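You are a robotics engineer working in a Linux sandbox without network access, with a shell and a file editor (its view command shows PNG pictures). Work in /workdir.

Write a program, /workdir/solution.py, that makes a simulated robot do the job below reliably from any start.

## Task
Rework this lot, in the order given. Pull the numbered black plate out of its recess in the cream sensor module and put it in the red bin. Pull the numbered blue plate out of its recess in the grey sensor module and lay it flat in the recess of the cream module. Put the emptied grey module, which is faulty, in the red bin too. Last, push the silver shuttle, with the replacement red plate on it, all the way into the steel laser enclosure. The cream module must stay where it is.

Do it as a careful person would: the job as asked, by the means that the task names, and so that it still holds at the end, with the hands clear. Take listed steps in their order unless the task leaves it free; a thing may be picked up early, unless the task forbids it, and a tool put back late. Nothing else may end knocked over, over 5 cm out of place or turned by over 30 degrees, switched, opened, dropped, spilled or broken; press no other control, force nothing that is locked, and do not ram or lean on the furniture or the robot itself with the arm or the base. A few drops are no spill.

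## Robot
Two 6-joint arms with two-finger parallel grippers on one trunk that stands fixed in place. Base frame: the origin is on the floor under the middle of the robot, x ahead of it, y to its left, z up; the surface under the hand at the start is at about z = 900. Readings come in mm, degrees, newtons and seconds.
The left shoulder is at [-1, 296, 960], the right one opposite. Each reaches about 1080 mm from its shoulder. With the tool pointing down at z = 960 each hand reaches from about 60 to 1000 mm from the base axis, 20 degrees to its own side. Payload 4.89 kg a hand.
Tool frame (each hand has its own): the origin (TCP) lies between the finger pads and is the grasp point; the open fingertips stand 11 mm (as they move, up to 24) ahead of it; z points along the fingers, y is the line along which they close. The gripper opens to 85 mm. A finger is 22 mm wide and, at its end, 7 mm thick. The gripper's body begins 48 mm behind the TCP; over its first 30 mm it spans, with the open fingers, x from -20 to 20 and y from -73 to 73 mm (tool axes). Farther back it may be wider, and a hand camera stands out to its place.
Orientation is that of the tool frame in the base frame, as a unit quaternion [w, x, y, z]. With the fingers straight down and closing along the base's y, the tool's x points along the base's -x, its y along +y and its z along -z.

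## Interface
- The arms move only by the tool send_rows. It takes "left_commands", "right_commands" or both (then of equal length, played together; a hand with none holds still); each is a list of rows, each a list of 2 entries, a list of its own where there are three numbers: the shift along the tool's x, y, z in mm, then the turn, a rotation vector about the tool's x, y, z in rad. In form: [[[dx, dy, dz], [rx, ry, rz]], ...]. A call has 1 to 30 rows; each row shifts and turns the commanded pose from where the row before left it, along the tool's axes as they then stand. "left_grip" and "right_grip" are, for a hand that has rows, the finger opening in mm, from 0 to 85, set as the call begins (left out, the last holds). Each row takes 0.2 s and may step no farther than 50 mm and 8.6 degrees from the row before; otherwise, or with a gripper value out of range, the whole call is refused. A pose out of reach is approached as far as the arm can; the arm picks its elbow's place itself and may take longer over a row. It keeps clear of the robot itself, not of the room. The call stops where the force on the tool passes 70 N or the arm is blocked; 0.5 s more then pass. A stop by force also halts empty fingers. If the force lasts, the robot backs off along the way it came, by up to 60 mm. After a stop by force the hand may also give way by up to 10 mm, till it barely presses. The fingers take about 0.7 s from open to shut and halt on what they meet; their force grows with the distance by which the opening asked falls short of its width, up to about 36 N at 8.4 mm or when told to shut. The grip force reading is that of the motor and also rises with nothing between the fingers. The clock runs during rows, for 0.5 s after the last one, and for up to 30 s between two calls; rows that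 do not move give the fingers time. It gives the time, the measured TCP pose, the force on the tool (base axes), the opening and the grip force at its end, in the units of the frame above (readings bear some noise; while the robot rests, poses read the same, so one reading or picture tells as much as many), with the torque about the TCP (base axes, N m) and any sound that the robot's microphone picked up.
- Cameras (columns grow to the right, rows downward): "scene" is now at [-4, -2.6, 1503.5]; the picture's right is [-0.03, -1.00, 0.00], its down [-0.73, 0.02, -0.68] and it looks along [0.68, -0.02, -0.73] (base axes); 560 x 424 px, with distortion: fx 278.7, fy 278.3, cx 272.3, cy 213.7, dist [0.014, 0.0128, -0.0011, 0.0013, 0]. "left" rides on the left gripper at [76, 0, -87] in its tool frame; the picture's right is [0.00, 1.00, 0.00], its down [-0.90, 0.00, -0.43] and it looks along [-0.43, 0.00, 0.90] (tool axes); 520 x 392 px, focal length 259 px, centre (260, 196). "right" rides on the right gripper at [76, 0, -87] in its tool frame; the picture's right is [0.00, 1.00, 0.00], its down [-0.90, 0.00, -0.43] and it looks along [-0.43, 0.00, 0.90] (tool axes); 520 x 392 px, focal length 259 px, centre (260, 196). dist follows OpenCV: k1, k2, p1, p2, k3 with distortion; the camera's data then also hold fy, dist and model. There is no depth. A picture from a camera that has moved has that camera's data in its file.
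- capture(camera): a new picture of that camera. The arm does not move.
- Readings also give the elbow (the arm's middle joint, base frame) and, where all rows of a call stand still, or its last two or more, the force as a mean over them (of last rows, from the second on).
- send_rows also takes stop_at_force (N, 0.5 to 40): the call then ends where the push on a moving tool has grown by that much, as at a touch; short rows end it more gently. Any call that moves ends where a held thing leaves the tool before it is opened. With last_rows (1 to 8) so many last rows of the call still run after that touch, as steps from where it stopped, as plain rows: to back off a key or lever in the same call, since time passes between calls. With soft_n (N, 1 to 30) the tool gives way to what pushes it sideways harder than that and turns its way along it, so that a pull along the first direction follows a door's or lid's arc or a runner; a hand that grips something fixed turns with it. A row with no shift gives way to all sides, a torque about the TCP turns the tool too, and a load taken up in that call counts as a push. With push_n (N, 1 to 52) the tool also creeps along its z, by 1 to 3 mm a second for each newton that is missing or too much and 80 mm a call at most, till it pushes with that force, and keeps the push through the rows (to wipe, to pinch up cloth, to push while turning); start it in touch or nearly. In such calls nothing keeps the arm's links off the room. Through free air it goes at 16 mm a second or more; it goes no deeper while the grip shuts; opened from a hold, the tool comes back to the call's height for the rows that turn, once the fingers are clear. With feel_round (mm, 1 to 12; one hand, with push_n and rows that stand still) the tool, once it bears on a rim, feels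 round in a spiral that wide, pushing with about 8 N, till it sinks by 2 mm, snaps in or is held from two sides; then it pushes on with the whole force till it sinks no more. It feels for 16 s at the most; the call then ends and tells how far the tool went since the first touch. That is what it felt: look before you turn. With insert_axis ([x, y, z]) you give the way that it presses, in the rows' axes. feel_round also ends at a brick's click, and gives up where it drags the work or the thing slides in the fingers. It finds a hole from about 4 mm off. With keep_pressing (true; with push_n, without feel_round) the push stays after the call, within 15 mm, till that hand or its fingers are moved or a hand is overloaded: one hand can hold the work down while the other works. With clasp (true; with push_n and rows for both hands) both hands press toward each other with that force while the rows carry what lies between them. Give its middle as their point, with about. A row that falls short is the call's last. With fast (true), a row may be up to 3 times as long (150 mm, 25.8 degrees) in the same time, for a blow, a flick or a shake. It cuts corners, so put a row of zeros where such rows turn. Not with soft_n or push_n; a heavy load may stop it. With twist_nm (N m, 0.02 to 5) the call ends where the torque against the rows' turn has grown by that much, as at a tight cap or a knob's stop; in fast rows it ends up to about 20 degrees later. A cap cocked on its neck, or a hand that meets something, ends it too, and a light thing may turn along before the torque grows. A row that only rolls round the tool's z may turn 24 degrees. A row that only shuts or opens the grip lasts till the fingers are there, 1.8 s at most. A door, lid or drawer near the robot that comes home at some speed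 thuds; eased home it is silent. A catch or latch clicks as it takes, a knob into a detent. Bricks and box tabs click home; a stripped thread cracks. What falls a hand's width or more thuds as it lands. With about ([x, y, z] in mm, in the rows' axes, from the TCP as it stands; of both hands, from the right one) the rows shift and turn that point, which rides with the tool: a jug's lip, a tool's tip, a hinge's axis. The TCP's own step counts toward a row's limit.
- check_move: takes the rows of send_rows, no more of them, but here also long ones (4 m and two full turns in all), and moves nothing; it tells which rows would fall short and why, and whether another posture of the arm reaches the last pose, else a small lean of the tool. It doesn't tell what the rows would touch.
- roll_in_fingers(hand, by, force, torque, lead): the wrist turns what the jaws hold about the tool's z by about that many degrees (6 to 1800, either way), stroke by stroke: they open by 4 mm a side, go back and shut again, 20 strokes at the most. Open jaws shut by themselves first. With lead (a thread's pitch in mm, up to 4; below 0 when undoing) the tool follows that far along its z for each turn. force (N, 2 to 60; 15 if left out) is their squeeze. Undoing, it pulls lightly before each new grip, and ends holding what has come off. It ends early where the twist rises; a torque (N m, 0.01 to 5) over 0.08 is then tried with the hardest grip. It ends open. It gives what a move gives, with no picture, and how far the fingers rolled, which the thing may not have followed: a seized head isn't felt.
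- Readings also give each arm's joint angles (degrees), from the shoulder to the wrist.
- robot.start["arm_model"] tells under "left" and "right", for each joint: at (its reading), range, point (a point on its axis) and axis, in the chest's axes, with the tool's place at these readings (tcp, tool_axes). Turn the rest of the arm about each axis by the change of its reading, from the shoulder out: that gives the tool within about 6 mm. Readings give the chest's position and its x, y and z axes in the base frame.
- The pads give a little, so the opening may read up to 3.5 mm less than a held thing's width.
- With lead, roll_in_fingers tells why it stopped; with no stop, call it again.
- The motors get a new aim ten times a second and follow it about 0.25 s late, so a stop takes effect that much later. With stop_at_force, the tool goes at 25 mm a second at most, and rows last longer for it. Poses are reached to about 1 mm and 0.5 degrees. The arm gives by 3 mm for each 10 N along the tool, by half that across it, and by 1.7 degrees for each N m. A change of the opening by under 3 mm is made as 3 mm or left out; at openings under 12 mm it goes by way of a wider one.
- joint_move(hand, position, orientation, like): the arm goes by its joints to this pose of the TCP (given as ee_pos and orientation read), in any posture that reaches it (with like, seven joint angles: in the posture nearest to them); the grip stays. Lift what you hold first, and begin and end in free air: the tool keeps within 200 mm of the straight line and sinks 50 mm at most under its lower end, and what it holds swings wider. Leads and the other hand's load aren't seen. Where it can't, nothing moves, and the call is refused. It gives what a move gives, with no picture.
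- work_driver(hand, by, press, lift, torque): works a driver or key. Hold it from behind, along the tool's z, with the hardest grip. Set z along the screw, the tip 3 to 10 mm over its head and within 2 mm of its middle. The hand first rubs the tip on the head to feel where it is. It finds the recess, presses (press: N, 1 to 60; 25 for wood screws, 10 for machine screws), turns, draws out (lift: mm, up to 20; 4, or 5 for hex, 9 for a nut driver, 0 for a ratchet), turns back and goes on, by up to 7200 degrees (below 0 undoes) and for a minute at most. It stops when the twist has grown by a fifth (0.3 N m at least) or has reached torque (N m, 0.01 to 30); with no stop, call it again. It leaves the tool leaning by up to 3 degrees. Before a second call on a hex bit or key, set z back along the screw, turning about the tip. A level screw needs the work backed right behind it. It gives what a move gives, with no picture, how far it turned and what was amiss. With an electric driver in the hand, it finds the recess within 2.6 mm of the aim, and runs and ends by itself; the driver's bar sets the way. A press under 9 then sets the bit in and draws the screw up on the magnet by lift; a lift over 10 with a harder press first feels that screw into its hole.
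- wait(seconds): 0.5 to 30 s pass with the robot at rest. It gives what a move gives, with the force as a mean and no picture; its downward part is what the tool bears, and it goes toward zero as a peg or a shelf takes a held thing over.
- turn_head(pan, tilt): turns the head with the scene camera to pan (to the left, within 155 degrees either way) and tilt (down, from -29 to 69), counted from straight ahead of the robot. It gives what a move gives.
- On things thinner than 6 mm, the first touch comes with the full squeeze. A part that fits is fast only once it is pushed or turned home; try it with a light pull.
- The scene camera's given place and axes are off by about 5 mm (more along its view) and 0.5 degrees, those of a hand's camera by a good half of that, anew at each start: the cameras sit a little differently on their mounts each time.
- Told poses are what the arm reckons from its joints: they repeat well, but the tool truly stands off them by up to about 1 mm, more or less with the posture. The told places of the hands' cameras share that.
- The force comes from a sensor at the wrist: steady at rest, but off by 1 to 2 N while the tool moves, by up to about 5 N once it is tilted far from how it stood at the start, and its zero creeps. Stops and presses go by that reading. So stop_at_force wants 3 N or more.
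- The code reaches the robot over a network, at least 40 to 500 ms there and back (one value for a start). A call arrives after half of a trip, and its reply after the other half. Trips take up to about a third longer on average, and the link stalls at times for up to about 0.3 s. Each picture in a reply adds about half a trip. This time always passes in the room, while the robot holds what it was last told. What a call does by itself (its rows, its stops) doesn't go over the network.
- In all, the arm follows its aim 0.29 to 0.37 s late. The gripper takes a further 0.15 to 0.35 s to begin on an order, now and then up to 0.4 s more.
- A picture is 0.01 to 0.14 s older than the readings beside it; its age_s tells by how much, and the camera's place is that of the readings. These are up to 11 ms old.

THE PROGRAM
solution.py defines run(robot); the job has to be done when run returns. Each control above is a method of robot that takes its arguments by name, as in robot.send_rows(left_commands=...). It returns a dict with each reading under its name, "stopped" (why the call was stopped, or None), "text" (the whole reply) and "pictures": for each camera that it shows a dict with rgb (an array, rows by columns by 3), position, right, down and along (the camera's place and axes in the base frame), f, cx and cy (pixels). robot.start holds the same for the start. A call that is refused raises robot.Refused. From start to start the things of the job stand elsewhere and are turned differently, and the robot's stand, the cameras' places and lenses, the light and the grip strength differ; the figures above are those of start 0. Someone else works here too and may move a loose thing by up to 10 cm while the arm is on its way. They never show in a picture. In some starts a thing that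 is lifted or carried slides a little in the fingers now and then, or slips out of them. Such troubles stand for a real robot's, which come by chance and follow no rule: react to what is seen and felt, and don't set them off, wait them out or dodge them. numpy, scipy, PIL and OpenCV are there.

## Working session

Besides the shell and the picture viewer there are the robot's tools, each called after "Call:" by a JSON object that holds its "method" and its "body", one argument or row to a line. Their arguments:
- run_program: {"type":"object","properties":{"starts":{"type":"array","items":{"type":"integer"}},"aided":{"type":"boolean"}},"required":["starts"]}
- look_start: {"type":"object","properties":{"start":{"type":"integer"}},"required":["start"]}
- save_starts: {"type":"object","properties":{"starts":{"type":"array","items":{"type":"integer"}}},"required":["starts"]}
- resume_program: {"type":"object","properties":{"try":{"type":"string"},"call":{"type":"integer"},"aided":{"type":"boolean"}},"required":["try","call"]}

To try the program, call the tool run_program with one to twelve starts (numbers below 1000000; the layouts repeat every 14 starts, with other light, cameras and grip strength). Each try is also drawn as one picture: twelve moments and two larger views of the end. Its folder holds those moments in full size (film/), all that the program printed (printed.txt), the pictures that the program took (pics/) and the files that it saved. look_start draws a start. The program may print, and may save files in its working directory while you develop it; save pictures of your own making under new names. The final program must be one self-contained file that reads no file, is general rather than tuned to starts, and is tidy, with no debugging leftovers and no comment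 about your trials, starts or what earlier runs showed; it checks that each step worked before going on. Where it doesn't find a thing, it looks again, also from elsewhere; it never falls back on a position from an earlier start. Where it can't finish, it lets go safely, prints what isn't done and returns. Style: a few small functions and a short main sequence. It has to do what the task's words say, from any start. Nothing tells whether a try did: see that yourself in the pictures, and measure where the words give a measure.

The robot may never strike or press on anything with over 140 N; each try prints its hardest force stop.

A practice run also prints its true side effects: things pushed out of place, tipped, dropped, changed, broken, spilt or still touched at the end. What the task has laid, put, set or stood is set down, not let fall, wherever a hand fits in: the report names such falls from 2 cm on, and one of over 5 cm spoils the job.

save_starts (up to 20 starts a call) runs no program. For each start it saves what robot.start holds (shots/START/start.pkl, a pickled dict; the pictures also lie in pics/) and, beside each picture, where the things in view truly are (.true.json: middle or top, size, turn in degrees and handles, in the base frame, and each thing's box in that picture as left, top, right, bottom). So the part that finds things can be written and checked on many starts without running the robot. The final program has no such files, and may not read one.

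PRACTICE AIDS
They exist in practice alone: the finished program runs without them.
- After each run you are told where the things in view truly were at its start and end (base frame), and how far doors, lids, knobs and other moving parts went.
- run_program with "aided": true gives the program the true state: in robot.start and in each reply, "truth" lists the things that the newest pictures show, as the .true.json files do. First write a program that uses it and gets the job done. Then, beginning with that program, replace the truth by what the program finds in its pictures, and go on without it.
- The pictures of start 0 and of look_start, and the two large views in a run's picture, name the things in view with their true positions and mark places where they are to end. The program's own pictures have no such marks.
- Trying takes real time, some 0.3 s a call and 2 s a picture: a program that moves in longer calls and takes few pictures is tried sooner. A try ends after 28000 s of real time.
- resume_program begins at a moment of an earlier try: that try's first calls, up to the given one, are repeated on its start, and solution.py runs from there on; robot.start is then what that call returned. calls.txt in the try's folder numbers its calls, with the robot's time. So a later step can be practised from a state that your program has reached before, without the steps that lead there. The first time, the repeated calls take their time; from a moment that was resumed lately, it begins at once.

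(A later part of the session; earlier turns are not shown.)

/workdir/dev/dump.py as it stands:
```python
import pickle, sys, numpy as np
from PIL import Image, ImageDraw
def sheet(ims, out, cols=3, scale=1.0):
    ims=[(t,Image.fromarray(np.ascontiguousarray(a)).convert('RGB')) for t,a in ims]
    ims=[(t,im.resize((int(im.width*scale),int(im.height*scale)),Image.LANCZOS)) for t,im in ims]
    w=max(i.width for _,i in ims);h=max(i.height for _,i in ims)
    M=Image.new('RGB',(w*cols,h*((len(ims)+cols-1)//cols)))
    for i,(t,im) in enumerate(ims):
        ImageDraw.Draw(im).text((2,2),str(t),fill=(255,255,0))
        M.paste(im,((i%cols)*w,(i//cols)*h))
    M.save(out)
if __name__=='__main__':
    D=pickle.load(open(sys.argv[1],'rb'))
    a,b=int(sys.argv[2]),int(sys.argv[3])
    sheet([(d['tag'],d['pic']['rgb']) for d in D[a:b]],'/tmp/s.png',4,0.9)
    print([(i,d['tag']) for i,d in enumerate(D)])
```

```bash
cd /workdir && wc -l dev/main.py && sed -n 1,400p dev/main.py
```

```text
705 dev/main.py
"""Rework a lot of sensor modules with the left arm, guided by its hand camera and by touch.

Lengths are in mm and angles in degrees. The pose of a thing is [x, y, z, yaw, pitch, roll] of the middle
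of its top in the base frame; its own x runs along its length.
"""
import itertools

import cv2
import numpy as np
from scipy.spatial.transform import Rotation as Rot

UP = np.array([0.0, 0.0, 1.0])
TRAVEL = 145      # height of the TCP over the table for looking and carrying
OVERHANG = 7.5    # how far a plate is slid off the middle of its module to get a finger beside it
HAND_ROOM = 82    # free width that the rocking hand needs beside the middle of a module
HANDLE = 179      # from the shuttle's handle to the middle of the red plate
STROKE = 150      # the shuttle's way into the enclosure
TRIES = 12
ROLLS = {'cream module': 8, 'grey module': 11}    # rocking angle; the nest leaves less room for it
FOOTPRINTS = {'bin': (101, 71), 'cream module': (92, 46), 'grey module': (72, 28),    # half length and half width
              'nest': (155, 60), 'red plate': (200, 45)}                               # with its sensors; with the shuttle
LOOKOUTS = ((470, 110, 0), (560, 40, -90), (520, 240, 0), (600, 160, 45))    # x, y and yaw of the hand


class Unfinished(Exception):
    """A step cannot be completed."""


class Slipped(Exception):
    """The held thing has left the fingers."""


# ---------------------------------------------------------------- geometry

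def heading(yaw):
    return np.array([np.cos(np.radians(yaw)), np.sin(np.radians(yaw)), 0.0])


def wrap(angle, period=180):
    return (angle + period / 2) % period - period / 2


def turn_of(pose):
    return Rot.from_euler('ZYX', pose[..., 3:], degrees=True)


def point_of(pose, along=0.0, across=0.0):
    return pose[:3] + along * heading(pose[3]) + across * heading(pose[3] + 90)


def local(pose, points):
    """Points as (along, across, up) from a level thing."""
    return (points - pose[:3]) @ np.array([heading(pose[3]), heading(pose[3] + 90), UP]).T


def apart(one, other):
    return np.linalg.norm(one[:2] - other[:2])


def tilt_of(pose):
    return np.hypot(pose[4], pose[5])


def ramp(value, low, high):
    return np.clip((value - low) / (high - low), 0, 1)


# ---------------------------------------------------------------- what the things look like
# A model is a list of (picture layer, wanted or not, points on the thing). A look holds a rough model, to search with
# at some levels over the table, and fine ones with their least scores, to measure with from a spread of poses.

def outline(length, width, offsets, z=0.0, keep=lambda x, y: True, spacing=6.0):
    """Points along the sides of a rectangle, moved outward by each of the offsets."""
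    points = []
    for d, side in itertools.product(offsets, (-0.5, 0.5)):
        points += [(x, side * (width + 2 * d), z) for x in np.linspace(4 - length / 2, length / 2 - 4, round(length / spacing))
                   if keep(x, side * width)]
        points += [(side * (length + 2 * d), y, z) for y in np.linspace(4 - width / 2, width / 2 - 4, round(width / spacing))
                   if keep(side * length, y)]
    return np.array(points)


def edge(layer, length, width, depths, **options):
    """A rectangle that has the layer inside and not outside."""
    return [(layer, True, outline(length, width, [-d for d in depths], **options)),
            (layer, False, outline(length, width, depths, **options))]


def patch(length, width, x=0.0, y=0.0, z=0.0):
    return np.array([(x + a * length, y + b * width, z) for a in np.linspace(-.5, .5, 6) for b in np.linspace(-.5, .5, 3)])


def plate_look(colour):
    """A numbered plate: white text and a thin white border line on its colour; its back is plain."""
    beside_line = outline(98.4, 39.6, [-2, 2, 4])
    face = [('line', True, outline(98.4, 39.6, [0], spacing=1.5)), ('light', False, beside_line), (colour, True, beside_line)]
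    return {'rough': edge(colour, 112, 52, [4], spacing=12) + [('text', True, patch(30, 22, x)) for x in (-20, 20)]
            + [(colour, False, patch(4, 40, x)) for x in (-62, 62)],
            'fine': [(face, 0.35), (edge(colour, 109, 49, [.7, 2, 4]), 0.7)],
            'levels': (25, 4), 'spread': [3, 3, 3, 2, 3, 3]}


def module_look(in_nest):
    """A module: two pale end pads, with or without the nest's blue blocks beside it."""
    nest = [('blue', in_nest, np.vstack([patch(50, 0, y=y, z=-12) for y in (-40, 40)]))]
    pads = edge('light', 142, 54, [.6, 1.5, 3], keep=lambda x, y: abs(x) > 58 and abs(y) > 9, spacing=2.5)
    return {'rough': [('pale', True, patch(6, 40, x)) for x in (-64, 64)] + nest
            + [('pale', False, outline(142, 54, [d], spacing=12)) for d in (4, 9)],
            'fine': [(pads + nest, 0.45 if in_nest else 0.5)],
            'levels': (24.5,) if in_nest else (26.5,), 'spread': [2, 2, 0 if in_nest else 3, 1.5, 0, 0]}


def bin_look():
    """The bin from above: its rim, which is lower at the front, between two posts."""
    pieces = [edge('red', 198, 139, [.7, 2, 5], keep=lambda x, y: x > -99),
              edge('red', 198, 139, [.7, 2, 5], keep=lambda x, y: x == -99 and abs(y) > 61, spacing=1),
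              edge('red', 194, 125, [.7, 2, 5], z=-37, keep=lambda x, y: x == -97)]
    return {'rough': [('red', True, patch(150, 100))] + edge('red', 198, 139, [9], spacing=16),
            'fine': [([('red', inside, np.vstack([piece[not inside][2] for piece in pieces])) for inside in (True, False)], 0.35)],
            'levels': (90,), 'spread': [4, 4, 2, 2, 0, 0]}


LOOKS = {
    'black plate': plate_look('black'),
    'blue plate': plate_look('blue'),
    'cream module': module_look(True),
    'grey module': module_look(False),
    'nest': {'rough': [('blue', True, patch(70, 8, y=y)) for y in (-39, 39)] + [('blue', False, patch(130, 40))]
             + [('blue', True, patch(12, 34, x)) for x in (-84, 84)], 'levels': (14,)},
    'red plate': {'rough': edge('red', 110, 50, [6], spacing=12) + edge('red', 110, 50, [12], spacing=12),
                  'fine': [(edge('red', 110, 50, [1, 3]), 0.5)], 'levels': (57,), 'spread': [3, 3, 0, 2, 0, 0]},
    'bin': bin_look(),
}


def layers_of(rgb):
    """Maps from 0 to 1 of the colours and of local contrast, little affected by the exposure."""
    r, g, b = cv2.split(cv2.GaussianBlur(rgb.astype(np.float32), (0, 0), .7) + 12)
    grey = np.minimum(np.minimum(r, g), b)
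    white = float(np.percentile(grey, 98))
    low, high = cv2.erode(grey, np.ones((25, 25))), cv2.dilate(grey, np.ones((25, 25)))
    red = ramp((r - g - 1.5 * np.maximum(g - b, 0)) / r, .15, .4)
    blue = ramp((b - np.maximum(r, .9 * g)) / b, .2, .35)
    neutral = 1 - np.maximum(np.maximum(red, blue), ramp((g - r) / g, .12, .25))
    pale = neutral * ramp(grey / white, .4, .55)
    strokes, line = (cv2.morphologyEx(grey, cv2.MORPH_TOPHAT, np.ones((size, size))) for size in (11, 5))
    return {'red': red, 'blue': blue, 'black': neutral - pale, 'pale': pale,
            'light': (grey - low) / np.maximum(high - low, 40), 'line': ramp(line / (high - low + 20), 0, .3),
            'text': .45 + .55 * ramp(cv2.GaussianBlur(strokes, (0, 0), 3) / white, .03, .15)}


class View:
    """One picture, in which models are matched."""

    def __init__(self, picture, camera_shift=0.0):
        lens = np.array([[picture['f'], 0, picture['cx']], [0, picture['f'], picture['cy']], [0, 0, 1]])
        self.matrix = lens @ np.array([picture['right'], picture['down'], picture['along']])
        self.origin = np.array(picture['position'], float) + camera_shift
        self.size = picture['rgb'].shape[1::-1]
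        self.layers = layers_of(picture['rgb'])
        self.random = np.random.default_rng(0)

    def rate(self, model, poses):
        """How well the model fits at each of the poses, from 0 to 1."""
        turns = (self.matrix @ turn_of(poses).as_matrix()).astype(np.float32)
        shifts = ((poses[:, :3] - self.origin) @ self.matrix.T).astype(np.float32)
        score = 1
        for layer, wanted, points in model:
            u, v, w = np.moveaxis(turns @ points.T.astype(np.float32) + shifts[:, :, None], 1, 0)
            w = np.maximum(w, 1)
            share = cv2.remap(self.layers[layer], u / w, v / w, cv2.INTER_LINEAR).mean(1)
            score = score * (share if wanted else 1 - share)
        return score

    def refine(self, model, pose, spread, rounds=16, first=3000):
        """Cross-entropy search round a pose; gives (score, pose)."""
        cloud = pose + self.random.normal(size=(first, 6)) * spread
        for _ in range(rounds):
            best = cloud[np.argsort(self.rate(model, cloud))[-50:]]
            pose = best.mean(0)
            cloud = pose + self.random.normal(size=(400, 50)) @ (best - pose) * .165
        return self.rate(model, pose[None])[0], pose

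    def scan(self, model, centre, reach):
        """The three likeliest (score, pose) of a level thing within reach of a centre, the best first."""
        steps, yaws = np.arange(-reach, reach + 1, 7.0), np.arange(0, 180, 12)
        poses = np.array([(centre[0] + x, centre[1] + y, centre[2], 0, 0, 0) for x in steps for y in steps])
        seen = (poses[:, :3] - self.origin) @ self.matrix.T
        poses = poses[np.all((seen[:, :2] > 0) & (seen[:, :2] < seen[:, 2:] * self.size), 1)]
        if not len(poses):
            return []
        scores = np.array([self.rate(model, poses + [0, 0, 0, yaw, 0, 0]) for yaw in yaws])
        poses[:, 3], scores, found = yaws[scores.argmax(0)], scores.max(0), []
        for _ in range(3):
            best = poses[scores.argmax()]
            found.append(self.refine(model, best, [4, 4, 0, 6, 0, 0], rounds=4, first=400))
            scores[np.linalg.norm(poses[:, :2] - best[:2], axis=1) < 40] = -1
        return sorted(found, key=lambda item: -item[0])

    def fit(self, name, guesses):
        """The exact pose of a thing that is near one of the guesses, or None; a close call goes to the first."""
        flips = (0, 180) if name == 'bin' else (0,)
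        for model, least in LOOKS[name]['fine']:
            fits = [self.refine(model, guess + [0, 0, 0, flip, 0, 0], LOOKS[name]['spread']) for guess in guesses for flip in flips]
            score, pose = max(fits, key=lambda item: item[0] + 0.04 * (item is fits[0]))
            if score > least:
                return pose
        return None


# ---------------------------------------------------------------- the arm

def downward(yaw, roll=0.0, lean=0.0):
    """Fingers down and closing across the heading; a roll lowers the finger on its left, a lean points both forward."""
    return Rot.from_euler('ZYX', [yaw, -lean, -roll], degrees=True) * Rot.from_quat([0, 1, 0, 0])


def tip_reach(gap):
    """How far the fingertips stand ahead of the TCP at an opening."""
    return np.sqrt(57.15 ** 2 - (gap / 2 - 5.2) ** 2) - 32.2


class Arm:
    """Straight moves of one hand to poses in the base frame."""

    def __init__(self, robot, side):
        self.robot, self.side, self.loaded = robot, side, False
        self.read(robot.start)
        self.aim = self.position, self.rotation

    def read(self, reply):
        w, x, y, z = reply[self.side + '_orientation']
        self.position, self.rotation = np.array(reply[self.side + '_ee_pos'], float), Rot.from_quat([x, y, z, w])
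        self.gap = reply[self.side + '_finger_gap']

    def move(self, position, rotation=None, grip=None, step=40.0, rest=0, pressing=False, **options):
        """Gives True if the move ran to its end. A pressing hand goes on from its aim, not from where it stands."""
        start, turn = self.aim if pressing else (self.position, self.rotation)
        position, rotation = np.array(position, float), self.aim[1] if rotation is None else rotation
        shift, twist = position - start, (turn.inv() * rotation).as_rotvec()
        count = int(np.ceil(max(1, np.linalg.norm(shift) / step, np.degrees(np.linalg.norm(twist)) / 8)))
        rows = [[(turn * Rot.from_rotvec(twist * i / count)).inv().apply(shift / count).tolist(), (twist / count).tolist()]
                for i in range(count)] + [[[0, 0, 0], [0, 0, 0]]] * rest
        if grip is not None:
            options[self.side + '_grip'] = float(grip)
        for i in range(0, len(rows), 30):
            reply = self.robot.send_rows(**{self.side + '_commands': rows[i:i + 30]}, **options)
            self.read(reply)
            self.aim = (self.position, self.rotation) if reply['stopped'] else (position, rotation)
            if self.loaded and self.gap < 47.5:
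                self.loaded = False
                raise Slipped
            if reply['stopped']:
                return False
        return True

    def grip(self, gap):
        self.move(self.aim[0], grip=gap, rest=3, pressing=True)

    def take_hold(self):
        self.grip(0)
        self.loaded = True

    def let_go(self):
        self.loaded = False
        self.grip(self.gap + 6)

    def touch(self, depth):
        """Goes down gently; gives True if something was met within the depth."""
        return not self.move(self.aim[0] - depth * UP, step=2, pressing=True, stop_at_force=3)

    def tip_height(self):
        """The height of the higher fingertip."""
        return max((self.position + self.rotation.apply([0, y * self.gap, tip_reach(self.gap)]))[2] for y in (-.5, .5))

    def yaw(self):
        x, y, _ = self.rotation.apply([-1, 0, 0])
        return np.degrees(np.arctan2(y, x))

    def easy_yaw(self, yaw):
        """Of the two turns of the hand that suit a thing, the nearer one that the wrist makes with ease."""
        return min((y for y in wrap(yaw) + np.array([-180, 0, 180]) if -125 <= y <= 75), key=lambda y: abs(y - self.yaw()))


# ---------------------------------------------------------------- finding things

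class Station:
    """The working arm, the newest picture, and where the things were last seen."""

    def __init__(self, robot):
        self.robot, self.arm = robot, Arm(robot, 'left')
        self.table, self.camera_shift = 900.0, np.zeros(3)
        self.places, self.view = {}, None

    def snap(self, camera='left'):
        shift = self.arm.rotation.apply(self.camera_shift) if camera == 'left' else 0.0
        self.view = View(self.robot.capture(camera=camera)['pictures'][camera], shift)
        return self.view

    def rise(self):
        if self.arm.position[2] < self.table + TRAVEL - 5:
            self.arm.move([*self.arm.position[:2], self.table + TRAVEL], step=20)

    def hover(self, place, yaw, higher=0.0):
        """Takes the hand over a place, clear of the things on the bench; an empty hand opens."""
        arm = self.arm
        self.rise()
        if abs(yaw - arm.yaw()) > 170:
            arm.move(arm.position, downward((yaw + arm.yaw()) / 2))
        arm.move([place[0], place[1], self.table + TRAVEL + higher], downward(yaw),
                 grip=None if arm.loaded else 85, step=25 if arm.loaded else 40, rest=1)

    def guesses(self, name, centre, reach, least=0.0):
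        """Likely poses of a thing in the newest picture, the best first."""
        found = [item for level in LOOKS[name]['levels']
                 for item in self.view.scan(LOOKS[name]['rough'], [*centre[:2], self.table + level], reach)]
        return [pose for score, pose in sorted(found, key=lambda item: -item[0]) if score > least][:3]

    def survey(self, least):
        """Finds things roughly, anywhere on the bench, going from lookout to lookout till each has its least score."""
        missing = list(least)
        for (x, y, yaw), camera in itertools.product(LOOKOUTS, ('left', 'scene')):
            if camera == 'left':
                self.hover((x, y), yaw, higher=185)
            self.snap(camera)
            for name in list(missing):
                for pose in self.guesses(name, (600, 50), 450, least[name])[:1]:
                    self.places[name] = pose
                    missing.remove(name)
            if not missing:
                return
        raise Unfinished('not found: ' + ', '.join(missing))

    def look_down(self, name, guess, yaw):
        """The pose of a thing, or None, from over where it is thought to be; the camera is kept inside a module's ends."""
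        self.hover(guess[:3] + (-8 if name == 'bin' else 18) * heading(yaw), yaw)
        return self.snap().fit(name, [guess] + self.guesses(name, guess, 120))

    def find(self, name, turn=0):
        """Follows a thing from where it was last seen till it lies right under the hand; gives its pose."""
        arm, last, guess = self.arm, self.places[name], self.places[name]
        for other_side in (0, 90, 45, 135):
            for _ in range(4):
                pose = self.look_down(name, guess, arm.easy_yaw(guess[3] + turn))
                if pose is None:
                    break
                if apart(pose, guess) < 12 and abs(wrap(pose[3] - guess[3])) < 12:
                    self.places[name] = pose
                    return pose
                last = guess = pose
            self.hover(last, arm.easy_yaw(last[3] + other_side), higher=170)
            self.snap()
            guess = (self.guesses(name, last, 170, 0.1) + [last])[0]
        raise Unfinished(f'the {name} was not found')

    def module_under(self, plate):
        """Name and pose of the module that a plate lies on in the newest picture, turned the way of the hand."""
        for name in ('cream module', 'grey module'):
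            level = np.array([*plate[:2], self.table + LOOKS[name]['levels'][0], plate[3], 0, 0])
            module = self.view.fit(name, [level] + self.guesses(name, plate, 35)[:1])
            if module is not None and abs(plate[2] - module[2]) < 8 and abs(wrap(plate[3] - module[3])) < 20:
                module[3] = self.arm.easy_yaw(module[3])
                self.places[name] = module
                return name, module
        return None, None

    def in_hand(self, name):
        """The pose of the held thing in the newest picture; unseen, it is taken to sit in the middle of the grip."""
        guesses = [np.array([*self.arm.position - depth * UP, self.arm.yaw(), 0, 0]) for depth in (12, 6, 18)]
        pose = self.view.fit(name, guesses)
        return guesses[0] if pose is None else pose


def calibrate(station):
    """Learns how the hand camera sits and how high the table is, from two opposite views of the black plate and a touch."""
    arm = station.arm
    first, rotation = station.find('black plate'), arm.rotation
    second = station.look_down('black plate', first, arm.yaw() - np.copysign(180, arm.yaw()))
    if second is None or apart(first, second) > 20:
        raise Unfinished('the black plate was not seen from its other end')
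    middle = (first[:3] + second[:3]) / 2
    arm.grip(20)
    arm.move(middle + (tip_reach(20) + 10) * UP, step=25, rest=1)
    if not arm.touch(22):
        raise Unfinished('the black plate was not felt where it was seen')
    middle[2] = arm.tip_height()
    station.camera_shift = rotation.inv().apply(middle - first[:3])
    station.table = middle[2] - 24.5
    station.places['black plate'][:3] = middle


# ---------------------------------------------------------------- picking up

def bin_beside(station, module):
    """How far across from the middle of a module the bin's rim is, at the place of the hand; signed."""
    bin_ = station.places['bin']
    rim = local(module, bin_[:3] + turn_of(bin_).apply(outline(198, 139, [0], spacing=3)))
    beside = rim[np.abs(rim[:, 0]) < 20, 1]
    return min(beside, key=abs, default=np.copysign(999, rim[:, 1].mean()))
```

```bash
cd /workdir && sed -n 400,800p dev/main.py
```

```text
def make_room(station, module):
    """Slides the bin a little aside if the hand would brush it at this module; gives True if the hand has left."""
    arm = station.arm
    if abs(bin_beside(station, module)) >= HAND_ROOM:
        return False
    bin_ = station.find('bin')
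    beside = bin_beside(station, module)
    if abs(beside) < HAND_ROOM:
        wall = min((point_of(bin_, across=y) for y in (-68, 68)), key=lambda point: apart(point, station.places['blue plate']))
        shift = np.copysign(min(HAND_ROOM + 4 - abs(beside), 38), beside) * heading(module[3] + 90)
        arm.move([*wall[:2], arm.position[2]], downward(arm.easy_yaw(bin_[3])), grip=26, rest=4)
        if arm.move(wall + 2 * UP, step=5, stop_at_force=5):
            arm.grip(0)
            arm.move(arm.aim[0] + shift, step=4, rest=1, pressing=True, stop_at_force=15)
            arm.grip(20)
        station.find('bin')
    return True


def fingers_at(module, side, along, across, z, roll, gap):
    """The TCP pose with the fingertips' middle over a point of a module and the higher tip at z."""
    rotation = downward(module[3], side * roll)
    tips = point_of(module, along, side * across)
    tips[2] = z - gap / 2 * abs(np.sin(np.radians(roll)))
    return tips - rotation.apply([0, 0, tip_reach(gap)]), rotation


def slide_plate(station, name, module, side, goal):
    """Drags a plate with one fingertip till it lies flat in the middle of its recess, or `goal` to one side of that."""
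    arm, plate = station.arm, station.places[name]
    arm.grip(56)
    arm.move(*fingers_at(module, side, 0, 12, plate[2] + 14, 6, 56), step=25, rest=1)
    for _ in range(4):
        plate = station.snap().fit(name, [plate, station.places[name]])
        if plate is None:
            return False
        station.places[name] = plate
        along, across, _ = local(module, plate[:3]) * [1, side, 1]
        raised_end = -110 * turn_of(plate).apply(UP) @ heading(module[3])
        if abs(raised_end) > 1.8:
            along = np.sign(raised_end) * max(abs(along), 2.5)
        if abs(along) < 1.5 and abs(across - goal) < 1.5:
            return True
        start = 12 + max(across, 0)
        arm.move(*fingers_at(module, side, along, start, plate[2] + 5, 6, 56), step=10, rest=1)
        if not arm.touch(12):
            return False
        pressed = arm.tip_height() - 1
        arm.move(*fingers_at(module, side, along, start, pressed, 6, 56), pressing=True)
        arm.move(*fingers_at(module, side, 0, start + goal - across, pressed, 6, 56), step=3, rest=1, pressing=True)
        arm.move(arm.aim[0] + 8 * UP, pressing=True, rest=1)
        plate = np.array([*point_of(module, 0, side * goal), module[3], 0, 0])
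    return False


def rock_out(arm, module, lid, side, roll):
    """Takes a plate that overhangs its module: each finger in turn dips past the lid's edge, for a deep grip."""
    def go(across, z, lean, gap=50, **options):
        arm.move(*fingers_at(module, side, 0, across, z, lean, gap), **options)

    go(6, lid + 6, roll, gap=56, rest=1)
    if not arm.touch(11) or arm.tip_height() > lid + 2.2:
        return False
    lid = arm.tip_height()
    arm.grip(46)
    go(6, lid - .7, 0, pressing=True)
    go(-6, lid - .5, 0, step=5, pressing=True)
    go(-6, lid - 1.5, -roll, rest=3, pressing=True)
    arm.take_hold()
    go(0, lid + 20, 0, step=10)
    return True


def pinch_up(station, name):
    """Takes a plate from a flat top by its edges, with the fingertips pressed on that top; the shallow grip wants a slow lift."""
    arm, plate = station.arm, station.places[name]
    arm.move([*plate[:2], arm.position[2]], downward(arm.easy_yaw(plate[3])), grip=58, rest=3)
    if not arm.move([*plate[:2], max(plate[2], station.table) + tip_reach(58) + 10], step=5, stop_at_force=5) or not arm.touch(22):
        return False
    arm.take_hold()
    arm.move(arm.position + 6 * UP, step=1)
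    arm.move(arm.position + 20 * UP, step=5, rest=3)
    return True


def room(station, others, middle, yaw, length, width):
    """The gap between a rectangle on the bench and the nearest of the other things."""
    points = middle + Rot.from_euler('Z', yaw, degrees=True).apply(outline(length, width, [0], spacing=8))
    return min((np.abs(local(station.places[other], points)[:, :2]) - FOOTPRINTS[other]).max(1).min() for other in others)


def way_out(station, name):
    """Start, heading and length of the shortest push that gives the hand room round a thing; None if there is no need or way."""
    middle, yaw, others = station.places[name][:3], station.places[name][3], set(FOOTPRINTS) - {name, 'nest'}
    size = (110, 50) if 'plate' in name else (142, 54)
    known = np.array([station.places[other][:2] for other in (name, *others)])
    tightest = min(room(station, others, middle, yaw, *size), 6) - 10
    for reach, turn, aside in itertools.product(range(0, 240, 15), (0, 180, 90, 270), (0, -10, 10)):
        way = heading(yaw + turn)
        start = middle - (size[turn % 180 // 90] / 2 + 19) * way + aside * heading(yaw + turn + 90)
        end = middle + reach * way
        among_things = np.all((end[:2] > known.min(0) - 25) & (end[:2] < known.max(0) + 25))
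        if among_things and room(station, others | {'nest'}, end, yaw, 36, 90) > 0 and room(station, ['bin'], end, yaw, 50, 142) > 0 \
                and all(room(station, others, start + gone * way, yaw + turn, 36, 20) > 0
                        and room(station, others, middle + gone * way, yaw, *size) > tightest for gone in range(0, reach, 15)):
            return (start, yaw + turn, reach + 15) if reach else None


def push_clear(station, name):
    """Pushes a thing out from between others with the shut fingertips, leaning away from the bin; gives True if it did."""
    arm, push = station.arm, way_out(station, name)
    if push is None:
        return False
    start, toward, reach = push
    yaw = arm.easy_yaw(toward)
    cramped = ramp(room(station, ['bin'], start + reach / 2 * heading(toward), yaw, reach + 40, 10), 65, 20)
    rotation = downward(yaw, roll=-25 * cramped * np.sign((station.places['bin'][:3] - start) @ heading(yaw + 90)))
    start = np.array([*start[:2], station.table + 8]) - rotation.apply([0, 0, tip_reach(0)])
    arm.move([*start[:2], arm.position[2]], rotation, grip=0, rest=4)
    if arm.move(start, step=5, stop_at_force=5) and arm.touch(12):
        arm.move(arm.aim[0] + 0.7 * UP, pressing=True)
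        arm.move(arm.aim[0] + reach * heading(toward), step=5, pressing=True, stop_at_force=12)
        station.places[name][:2] += (arm.position - start)[:2]
    return True


def away_from_bin(station, module):
    return -np.sign(bin_beside(station, module))


def take_plate(station, name):
    """Picks up the plate under the hand; gives True if it is held."""
    plate = station.places[name]
    base, module = station.module_under(plate)
    if module is None:
        return not push_clear(station, name) and pinch_up(station, name)
    if make_room(station, module):
        return False
    side = away_from_bin(station, module)
    return slide_plate(station, name, module, side, OVERHANG) \
        and rock_out(station.arm, module, station.places[name][2] - 3, side, ROLLS[base])


def take_module(station, name):
    """Picks up the module under the hand; gives True if it is held."""
    arm, module = station.arm, station.places[name]
    if push_clear(station, name):
        return False
    arm.grip(68)
    arm.move(module[:3] + (tip_reach(68) + 12) * UP, downward(arm.easy_yaw(module[3])), step=25, rest=1)
    again = station.snap().fit(name, [module])
    if again is None or apart(again, module) > 4:
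        return False
    if not arm.move(module[:3] + (tip_reach(54) - 16) * UP, step=5, stop_at_force=6):
        return False
    arm.take_hold()
    return True


# ---------------------------------------------------------------- putting down

def put_in_bin(station, name):
    """Sets the held thing down in the middle of the bin: a plate crosswise, a module lengthwise."""
    arm, turn = station.arm, 90 if 'plate' in name else 0
    for _ in range(3):
        bin_ = station.find('bin', turn)
        load = station.in_hand(name)
        hanging = max(tip_reach(arm.gap), arm.position[2] - load[2] + (3 if turn else 27))
        along = local(np.array([*arm.position, arm.yaw()]), load[:3])[0]
        yaw = arm.easy_yaw(bin_[3] + turn)
        x, y, _ = bin_[:3] - along * heading(yaw)
        arm.move([x, y, arm.position[2]], downward(yaw), step=25, rest=1)
        if arm.move([x, y, station.table + 18 + hanging], step=5, stop_at_force=5) and arm.touch(30):
            station.places[name] = np.array([*bin_[:2], arm.position[2] - 20, yaw, 0, 0])
            arm.let_go()
            return
    raise Unfinished(f'the {name} meets something on its way into the bin')


def lay_in_recess(station, name):
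    """Lays the held plate into the recess of the cream module."""
    arm, cream = station.arm, station.places['cream module']
    station.hover(cream, arm.easy_yaw(cream[3]))
    arm.move(cream[:3] + (tip_reach(50) + 14) * UP, step=15, rest=1)
    station.snap()
    plate = station.in_hand(name)
    arm.move(arm.position + (cream[:3] - plate[:3]) * [1, 1, 0] - 6 * UP, downward(arm.yaw() + wrap(cream[3] - plate[3])), rest=1)
    arm.touch(18)
    station.places[name] = cream.copy()
    arm.let_go()


def lies_in_bin(station, name):
    bin_ = station.view.fit('bin', [station.places['bin']])
    return bin_ is not None and bool(np.all(np.abs(local(bin_, station.places[name][:3]) + 60 * UP) < [80, 55, 45]))


def lies_in_recess(station, name):
    """Tells whether the plate lies flat in the cream module; one that is a little off is slid into place."""
    base, module = station.module_under(station.places[name])
    if base != 'cream module':
        return False
    seated = slide_plate(station, name, module, away_from_bin(station, module), 0)
    if seated and abs(wrap(station.places[name][3] - module[3])) < 3:
        return True
    station.find(name)
    return False


# ---------------------------------------------------------------- the steps

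def transfer(station, name, take, put, is_there):
    """Takes a thing and puts it down, again from wherever it falls, till it is seen where it belongs."""
    arm = station.arm
    for attempt in range(TRIES + 1):
        station.find(name)
        if is_there(station, name):
            return
        try:
            if attempt < TRIES and take(station, name):
                put(station, name)
        except Slipped:
            station.places[name] = np.array([*arm.position[:2], station.places[name][2], arm.yaw(), 0, 0])
    raise Unfinished(f'the {name} could not be put in its place')


def prepare(station):
    Arm(station.robot, 'right').move([230, -320, 1280], downward(0))
    station.survey({'nest': 0.09, 'blue plate': 0.55, 'bin': 0.45, 'red plate': 0.7})
    station.places['black plate'] = station.places['nest'] + [0, 0, 10, 0, 0, 0]
    station.places['cream module'] = station.places['black plate'].copy()
    station.places['grey module'] = station.places['blue plate'].copy()
    calibrate(station)
    station.find('bin')


def bin_black_plate(station):
    transfer(station, 'black plate', take_plate, put_in_bin, lies_in_bin)


def move_blue_plate(station):
    transfer(station, 'blue plate', take_plate, lay_in_recess, lies_in_recess)


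def bin_grey_module(station):
    transfer(station, 'grey module', take_module, put_in_bin, lies_in_bin)


def see_shuttle(station, guess):
    """The pose of the red plate, turned toward the enclosure, from over the bench in front of it."""
    guess[3] += 180 * (local(guess, station.places['nest'][:3])[0] > 0)
    for back, higher in ((HANDLE, 20), (HANDLE + 30, 70), (HANDLE + 60, 20)):
        station.hover(point_of(station.places['red plate'], -back), wrap(guess[3], 360), higher)
        plate = station.snap().fit('red plate', [guess] + station.guesses('red plate', guess, 60)[:1])
        if plate is not None:
            plate[3] = guess[3] + wrap(plate[3] - guess[3])
            return plate
    raise Unfinished('the shuttle was not found')


def push_shuttle(station):
    """Pushes the shuttle by its handle till it stands at its stop; the shut fingers lean forward, for reach."""
    arm = station.arm
    plate = station.places['red plate'] = see_shuttle(station, station.places['red plate'])
    start, way = point_of(plate, -HANDLE - 55), heading(plate[3])
    start[2] = station.table + 90
    arm.move(start + 60 * UP, downward(plate[3], lean=25), grip=0, rest=3)
    if not arm.move(start, step=5, stop_at_force=6):
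        raise Unfinished("the way to the shuttle's handle is blocked")
    for _ in range(10):
        if not arm.move(arm.aim[0] + 21 * way, step=4, pressing=True, stop_at_force=12):
            break
    pushed = (arm.position - start) @ way - 22
    arm.move(arm.position - 30 * way, step=10)
    arm.move(arm.position + 90 * UP, grip=85, step=25, rest=2)
    home = np.array([*point_of(plate, STROKE), *plate[3:]])
    if abs(pushed - STROKE) > 12 or station.snap().rate([('red', True, patch(30, 30, -30))], home[None])[0] < 0.6:
        raise Unfinished('the shuttle did not go all the way in')


def withdraw(station):
    """Sets down what is still held, and takes the hand clear."""
    arm = station.arm
    try:
        if arm.loaded:
            arm.move([*arm.position[:2], station.table + 15], step=3, stop_at_force=4)
            arm.let_go()
    except Slipped:
        print('What the hand held has slipped out.')
    station.hover((450, 100), -45, higher=150)


def run(robot):
    station = Station(robot)
    steps = [(prepare, 'finding the things'), (bin_black_plate, 'black plate into the bin'),
             (move_blue_plate, 'blue plate into the cream module'), (bin_grey_module, 'grey module into the bin'),
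             (push_shuttle, 'shuttle into the enclosure')]
    try:
        while steps:
            steps[0][0](station)
            del steps[0]
    except (Unfinished, robot.Refused) as trouble:
        print(f'Stopped: {trouble}. Not done: ' + '; '.join(title for _, title in steps) + '.')
    withdraw(station)
```

```bash
cd /workdir && cat dev/debug_tail.py dev/build.sh dev/brief.sh dev/ov.py dev/x_stress.py; ls dev runs | head -150
```

```text
# ================= development wrapper =================
import pickle as _pk, functools as _ft, traceback as _tb
_log = open('log.txt', 'w'); _data = []; _t = [0.0]; _truth = [None]
np.set_printoptions(precision=1, suppress=True, floatmode='fixed', linewidth=200)
def _P(*a): print(f'{_t[0]:6.1f}', *a, file=_log, flush=True)
class _Spy:
    def __init__(s, r): s._r = r; s.start = s.last = r.start; s.Refused = r.Refused
    def send_rows(s, **k):
        r = s.last = s._r.send_rows(**k); _t[0] = r['t']
        h = [l.strip() for l in r['text'].split('\n') if 'heard' in l]
        if r['stopped'] or h: _P('    stop' if r['stopped'] else '    sound', (r['stopped'] or '')[:70] if 'as was asked' not in (r['stopped'] or '') else 'touch', h or '', np.array(r['left_ee_pos']), 'gap', r['left_finger_gap'], 'F', r['left_ft_force'])
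        return r
    def capture(s, **k):
        r = s._r.capture(**k); _truth[0] = r.get('truth'); l = s.last
        _data.append(dict(n=len(_data), t=l['t'], cam=k['camera'], pic=r['pictures'][k['camera']], truth=r.get('truth'), pos=np.array(l['left_ee_pos']), quat=l['left_orientation'], gap=l['left_finger_gap'], fits=[]))
        return r
    def __getattr__(s, n): return getattr(s._r, n)
_TN = {'black plate': ('marked plate', 1.5), 'blue plate': ('marked plate', 1.5), 'cream module': ('sensor module', 13.5), 'grey module': ('sensor module', 13.5), 'bin': ('reject bin', 45), 'red plate': ('blank plate', 2)}
_fit, _refine = View.fit, View.refine
def _refine2(self, *a, **k):
    o = _refine(self, *a, **k); self.scores = getattr(self, 'scores', []) + [o[0]]; return o
def _fit2(self, name, guesses):
    self.scores = []; p = _fit(self, name, guesses); e = ''
    _data[-1]['origin'] = self.origin; _data[-1]['fits'].append((name, [g.copy() for g in guesses], None if p is None else p.copy()))
    ts = [t for t in (_truth[0] or []) if t['name'] == _TN[name][0]]
    if p is not None and ts:
        t = min(ts, key=lambda t: np.linalg.norm(p[:3] - t['centre']))
        e = f"err {p[:3] - t['centre'] - UP * _TN[name][1]} yaw {wrap(p[3] - t['yaw'] - 90 * (name == 'bin')):.1f} tilt {t['tilt']}"
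    _P(f'  #{len(_data) - 1} fit', name, p, 'score', ' '.join(f'{x:.2f}' for x in sorted(self.scores)[::-1][:4]), e)
    return p
View.fit, View.refine = _fit2, _refine2
def _trace(f):
    @_ft.wraps(f)
    def g(*a, **k):
        _P(f.__name__, *[x for x in a if isinstance(x, (str, int, float))])
        try: o = f(*a, **k)
        except Exception as e: _P(f.__name__, 'RAISED', repr(e)); raise
        if isinstance(o, (bool, np.bool_)): _P(f.__name__, '->', o)
        if f.__name__ == 'calibrate': _P('shift', a[0].camera_shift, 'table', round(a[0].table, 1), {k: v[:4] for k, v in a[0].places.items()})
        return o
    return g
for _n in 'calibrate push_clear make_room slide_plate rock_out pinch_up take_module put_in_bin lay_in_recess lies_in_bin lies_in_recess push_shuttle withdraw'.split():
    if _n in globals(): globals()[_n] = _trace(globals()[_n])
_run = run
def run(robot):
    try: _run(_Spy(robot))
    except Exception: _P(_tb.format_exc()); raise
    finally: _pk.dump(_data, open('data.pkl', 'wb'))
cd /workdir && cat dev/main.py "$@" dev/debug_tail.py > solution.py && python -m pyflakes dev/main.py 2>/dev/null; python -c "import ast;ast.parse(open('/workdir/solution.py').read())"
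for r in "$@"; do echo "## $r"; grep -v "lies_in_bin\|lies_in_recess [b]\|lies_in_recess -> False\|make_room$\|make_room -> False\|fit bin None\|push_clear -> False\|push_clear [bg]\|module None\|slide_plate b\|rock_out 9\|pinch_up$\|take_module g" runs/$r/log.txt | sed -E 's/ score ([0-9.]+)[0-9. ]*/ s \1 /; s/ +/ /g; s/ F \[.*//; s/stopped in row.*left the tool[^[]*/LEFT /' | cut -c1-120; done
import pickle,sys,importlib,numpy as np,cv2
sys.path.insert(0,'dev')
import main as M
from dump import sheet
def load(run): return pickle.load(open(f'runs/{run}/data.pkl','rb'))
def view(d):
    v=M.View(d['pic']); v.origin=d.get('origin',v.origin); return v
def overlay(d,name,pose,layer=None,k=3,crop=None,kind='fine'):
    v=view(d)
    im=d['pic']['rgb'] if layer is None else cv2.cvtColor((v.layers[layer]*255).astype(np.uint8),cv2.COLOR_GRAY2RGB)
    im=cv2.resize(im,None,fx=k,fy=k,interpolation=cv2.INTER_CUBIC);allp=[]
    if pose is not None:
      for l,w,p in (M.LOOKS[name][kind][0][0] if kind=='fine' else M.LOOKS[name][kind]):
        q=(pose[:3]+M.turn_of(pose).apply(p)-v.origin)@v.matrix.T;q=(q[:,:2]/q[:,2:]+.5)*k-.5;allp.append(q)
        for a in q: cv2.circle(im,tuple(np.round(a).astype(int)),1,(255,255,0) if w else (255,0,255),-1)
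    if crop: x0,y0,x1,y1=crop;im=im[y0*k:y1*k,x0*k:x1*k]
    return im
def fitted(d,name): return [f[2] for f in d['fits'] if f[0]==name][-1]

TRIES = 18
_rng = np.random.default_rng()
_drops = {'black plate': 2, 'blue plate': 2, 'grey module': 2}
def _dropping(put, goal):
    def g(station, name):
        arm = station.arm
        if _drops[name] <= 0:
            return put(station, name)
        _drops[name] -= 1
        home = station.__dict__.setdefault('_h' + name, arm.position.copy())
        to = station.places[goal]
        for _ in range(50):
            f = _rng.uniform(0.05, 1)
            if goal == 'bin':
                p = home + f * (to[:3] - home)
                if (np.abs(local(to, p))[:2] - [99, 70]).max() > 25: break
                p = home
            else:
                p = home + f * (to[:3] - home)
                break
        yaw0 = arm.easy_yaw(-90)
        station.hover(p, yaw0 + f * wrap(to[3] + 90 * (name == 'black plate') - yaw0))
        arm.loaded = False; arm.grip(70)
        _P('=== DROPPED', name, p, round(f, 2))
        raise Slipped
    g.__name__ = put.__name__
    return g
put_in_bin = _dropping(put_in_bin, 'bin'); lay_in_recess = _dropping(lay_in_recess, 'cream module')
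dev:
aided1.py
base.py
brief.sh
build.sh
debug_tail.py
dump.py
geo.py
main.py
main_v1.py
mont.py
ov.py
rect.py
refit.py
see.py
t_coarse.py
t_fine.py
t_layers.py
x_drag.py
x_drop.py
x_pinch.py
x_push.py
x_stress.py

runs:
002_start0
003_start0
004_start0
005_start0
006_start0
006_start1
006_start6
007_start6
008_start0
008_start6
009_start2
010_start0
010_start1
010_start2
010_start3
010_start4
010_start5
011_start0
011_start10
011_start4
011_start7
011_start8
011_start9
012_start13
012_start6
013_start13
013_start6
014_start6
015_start13
016_start6
017_start6
018_start6
019_start101
019_start105
019_start111
020_start101
021_start101
021_start104
021_start105
022_start105
023_start105
024_start105
025_start112
025_start113
025_start114
025_start115
025_start116
025_start117
025_start118
025_start119
025_start120
025_start121
025_start122
025_start123
```

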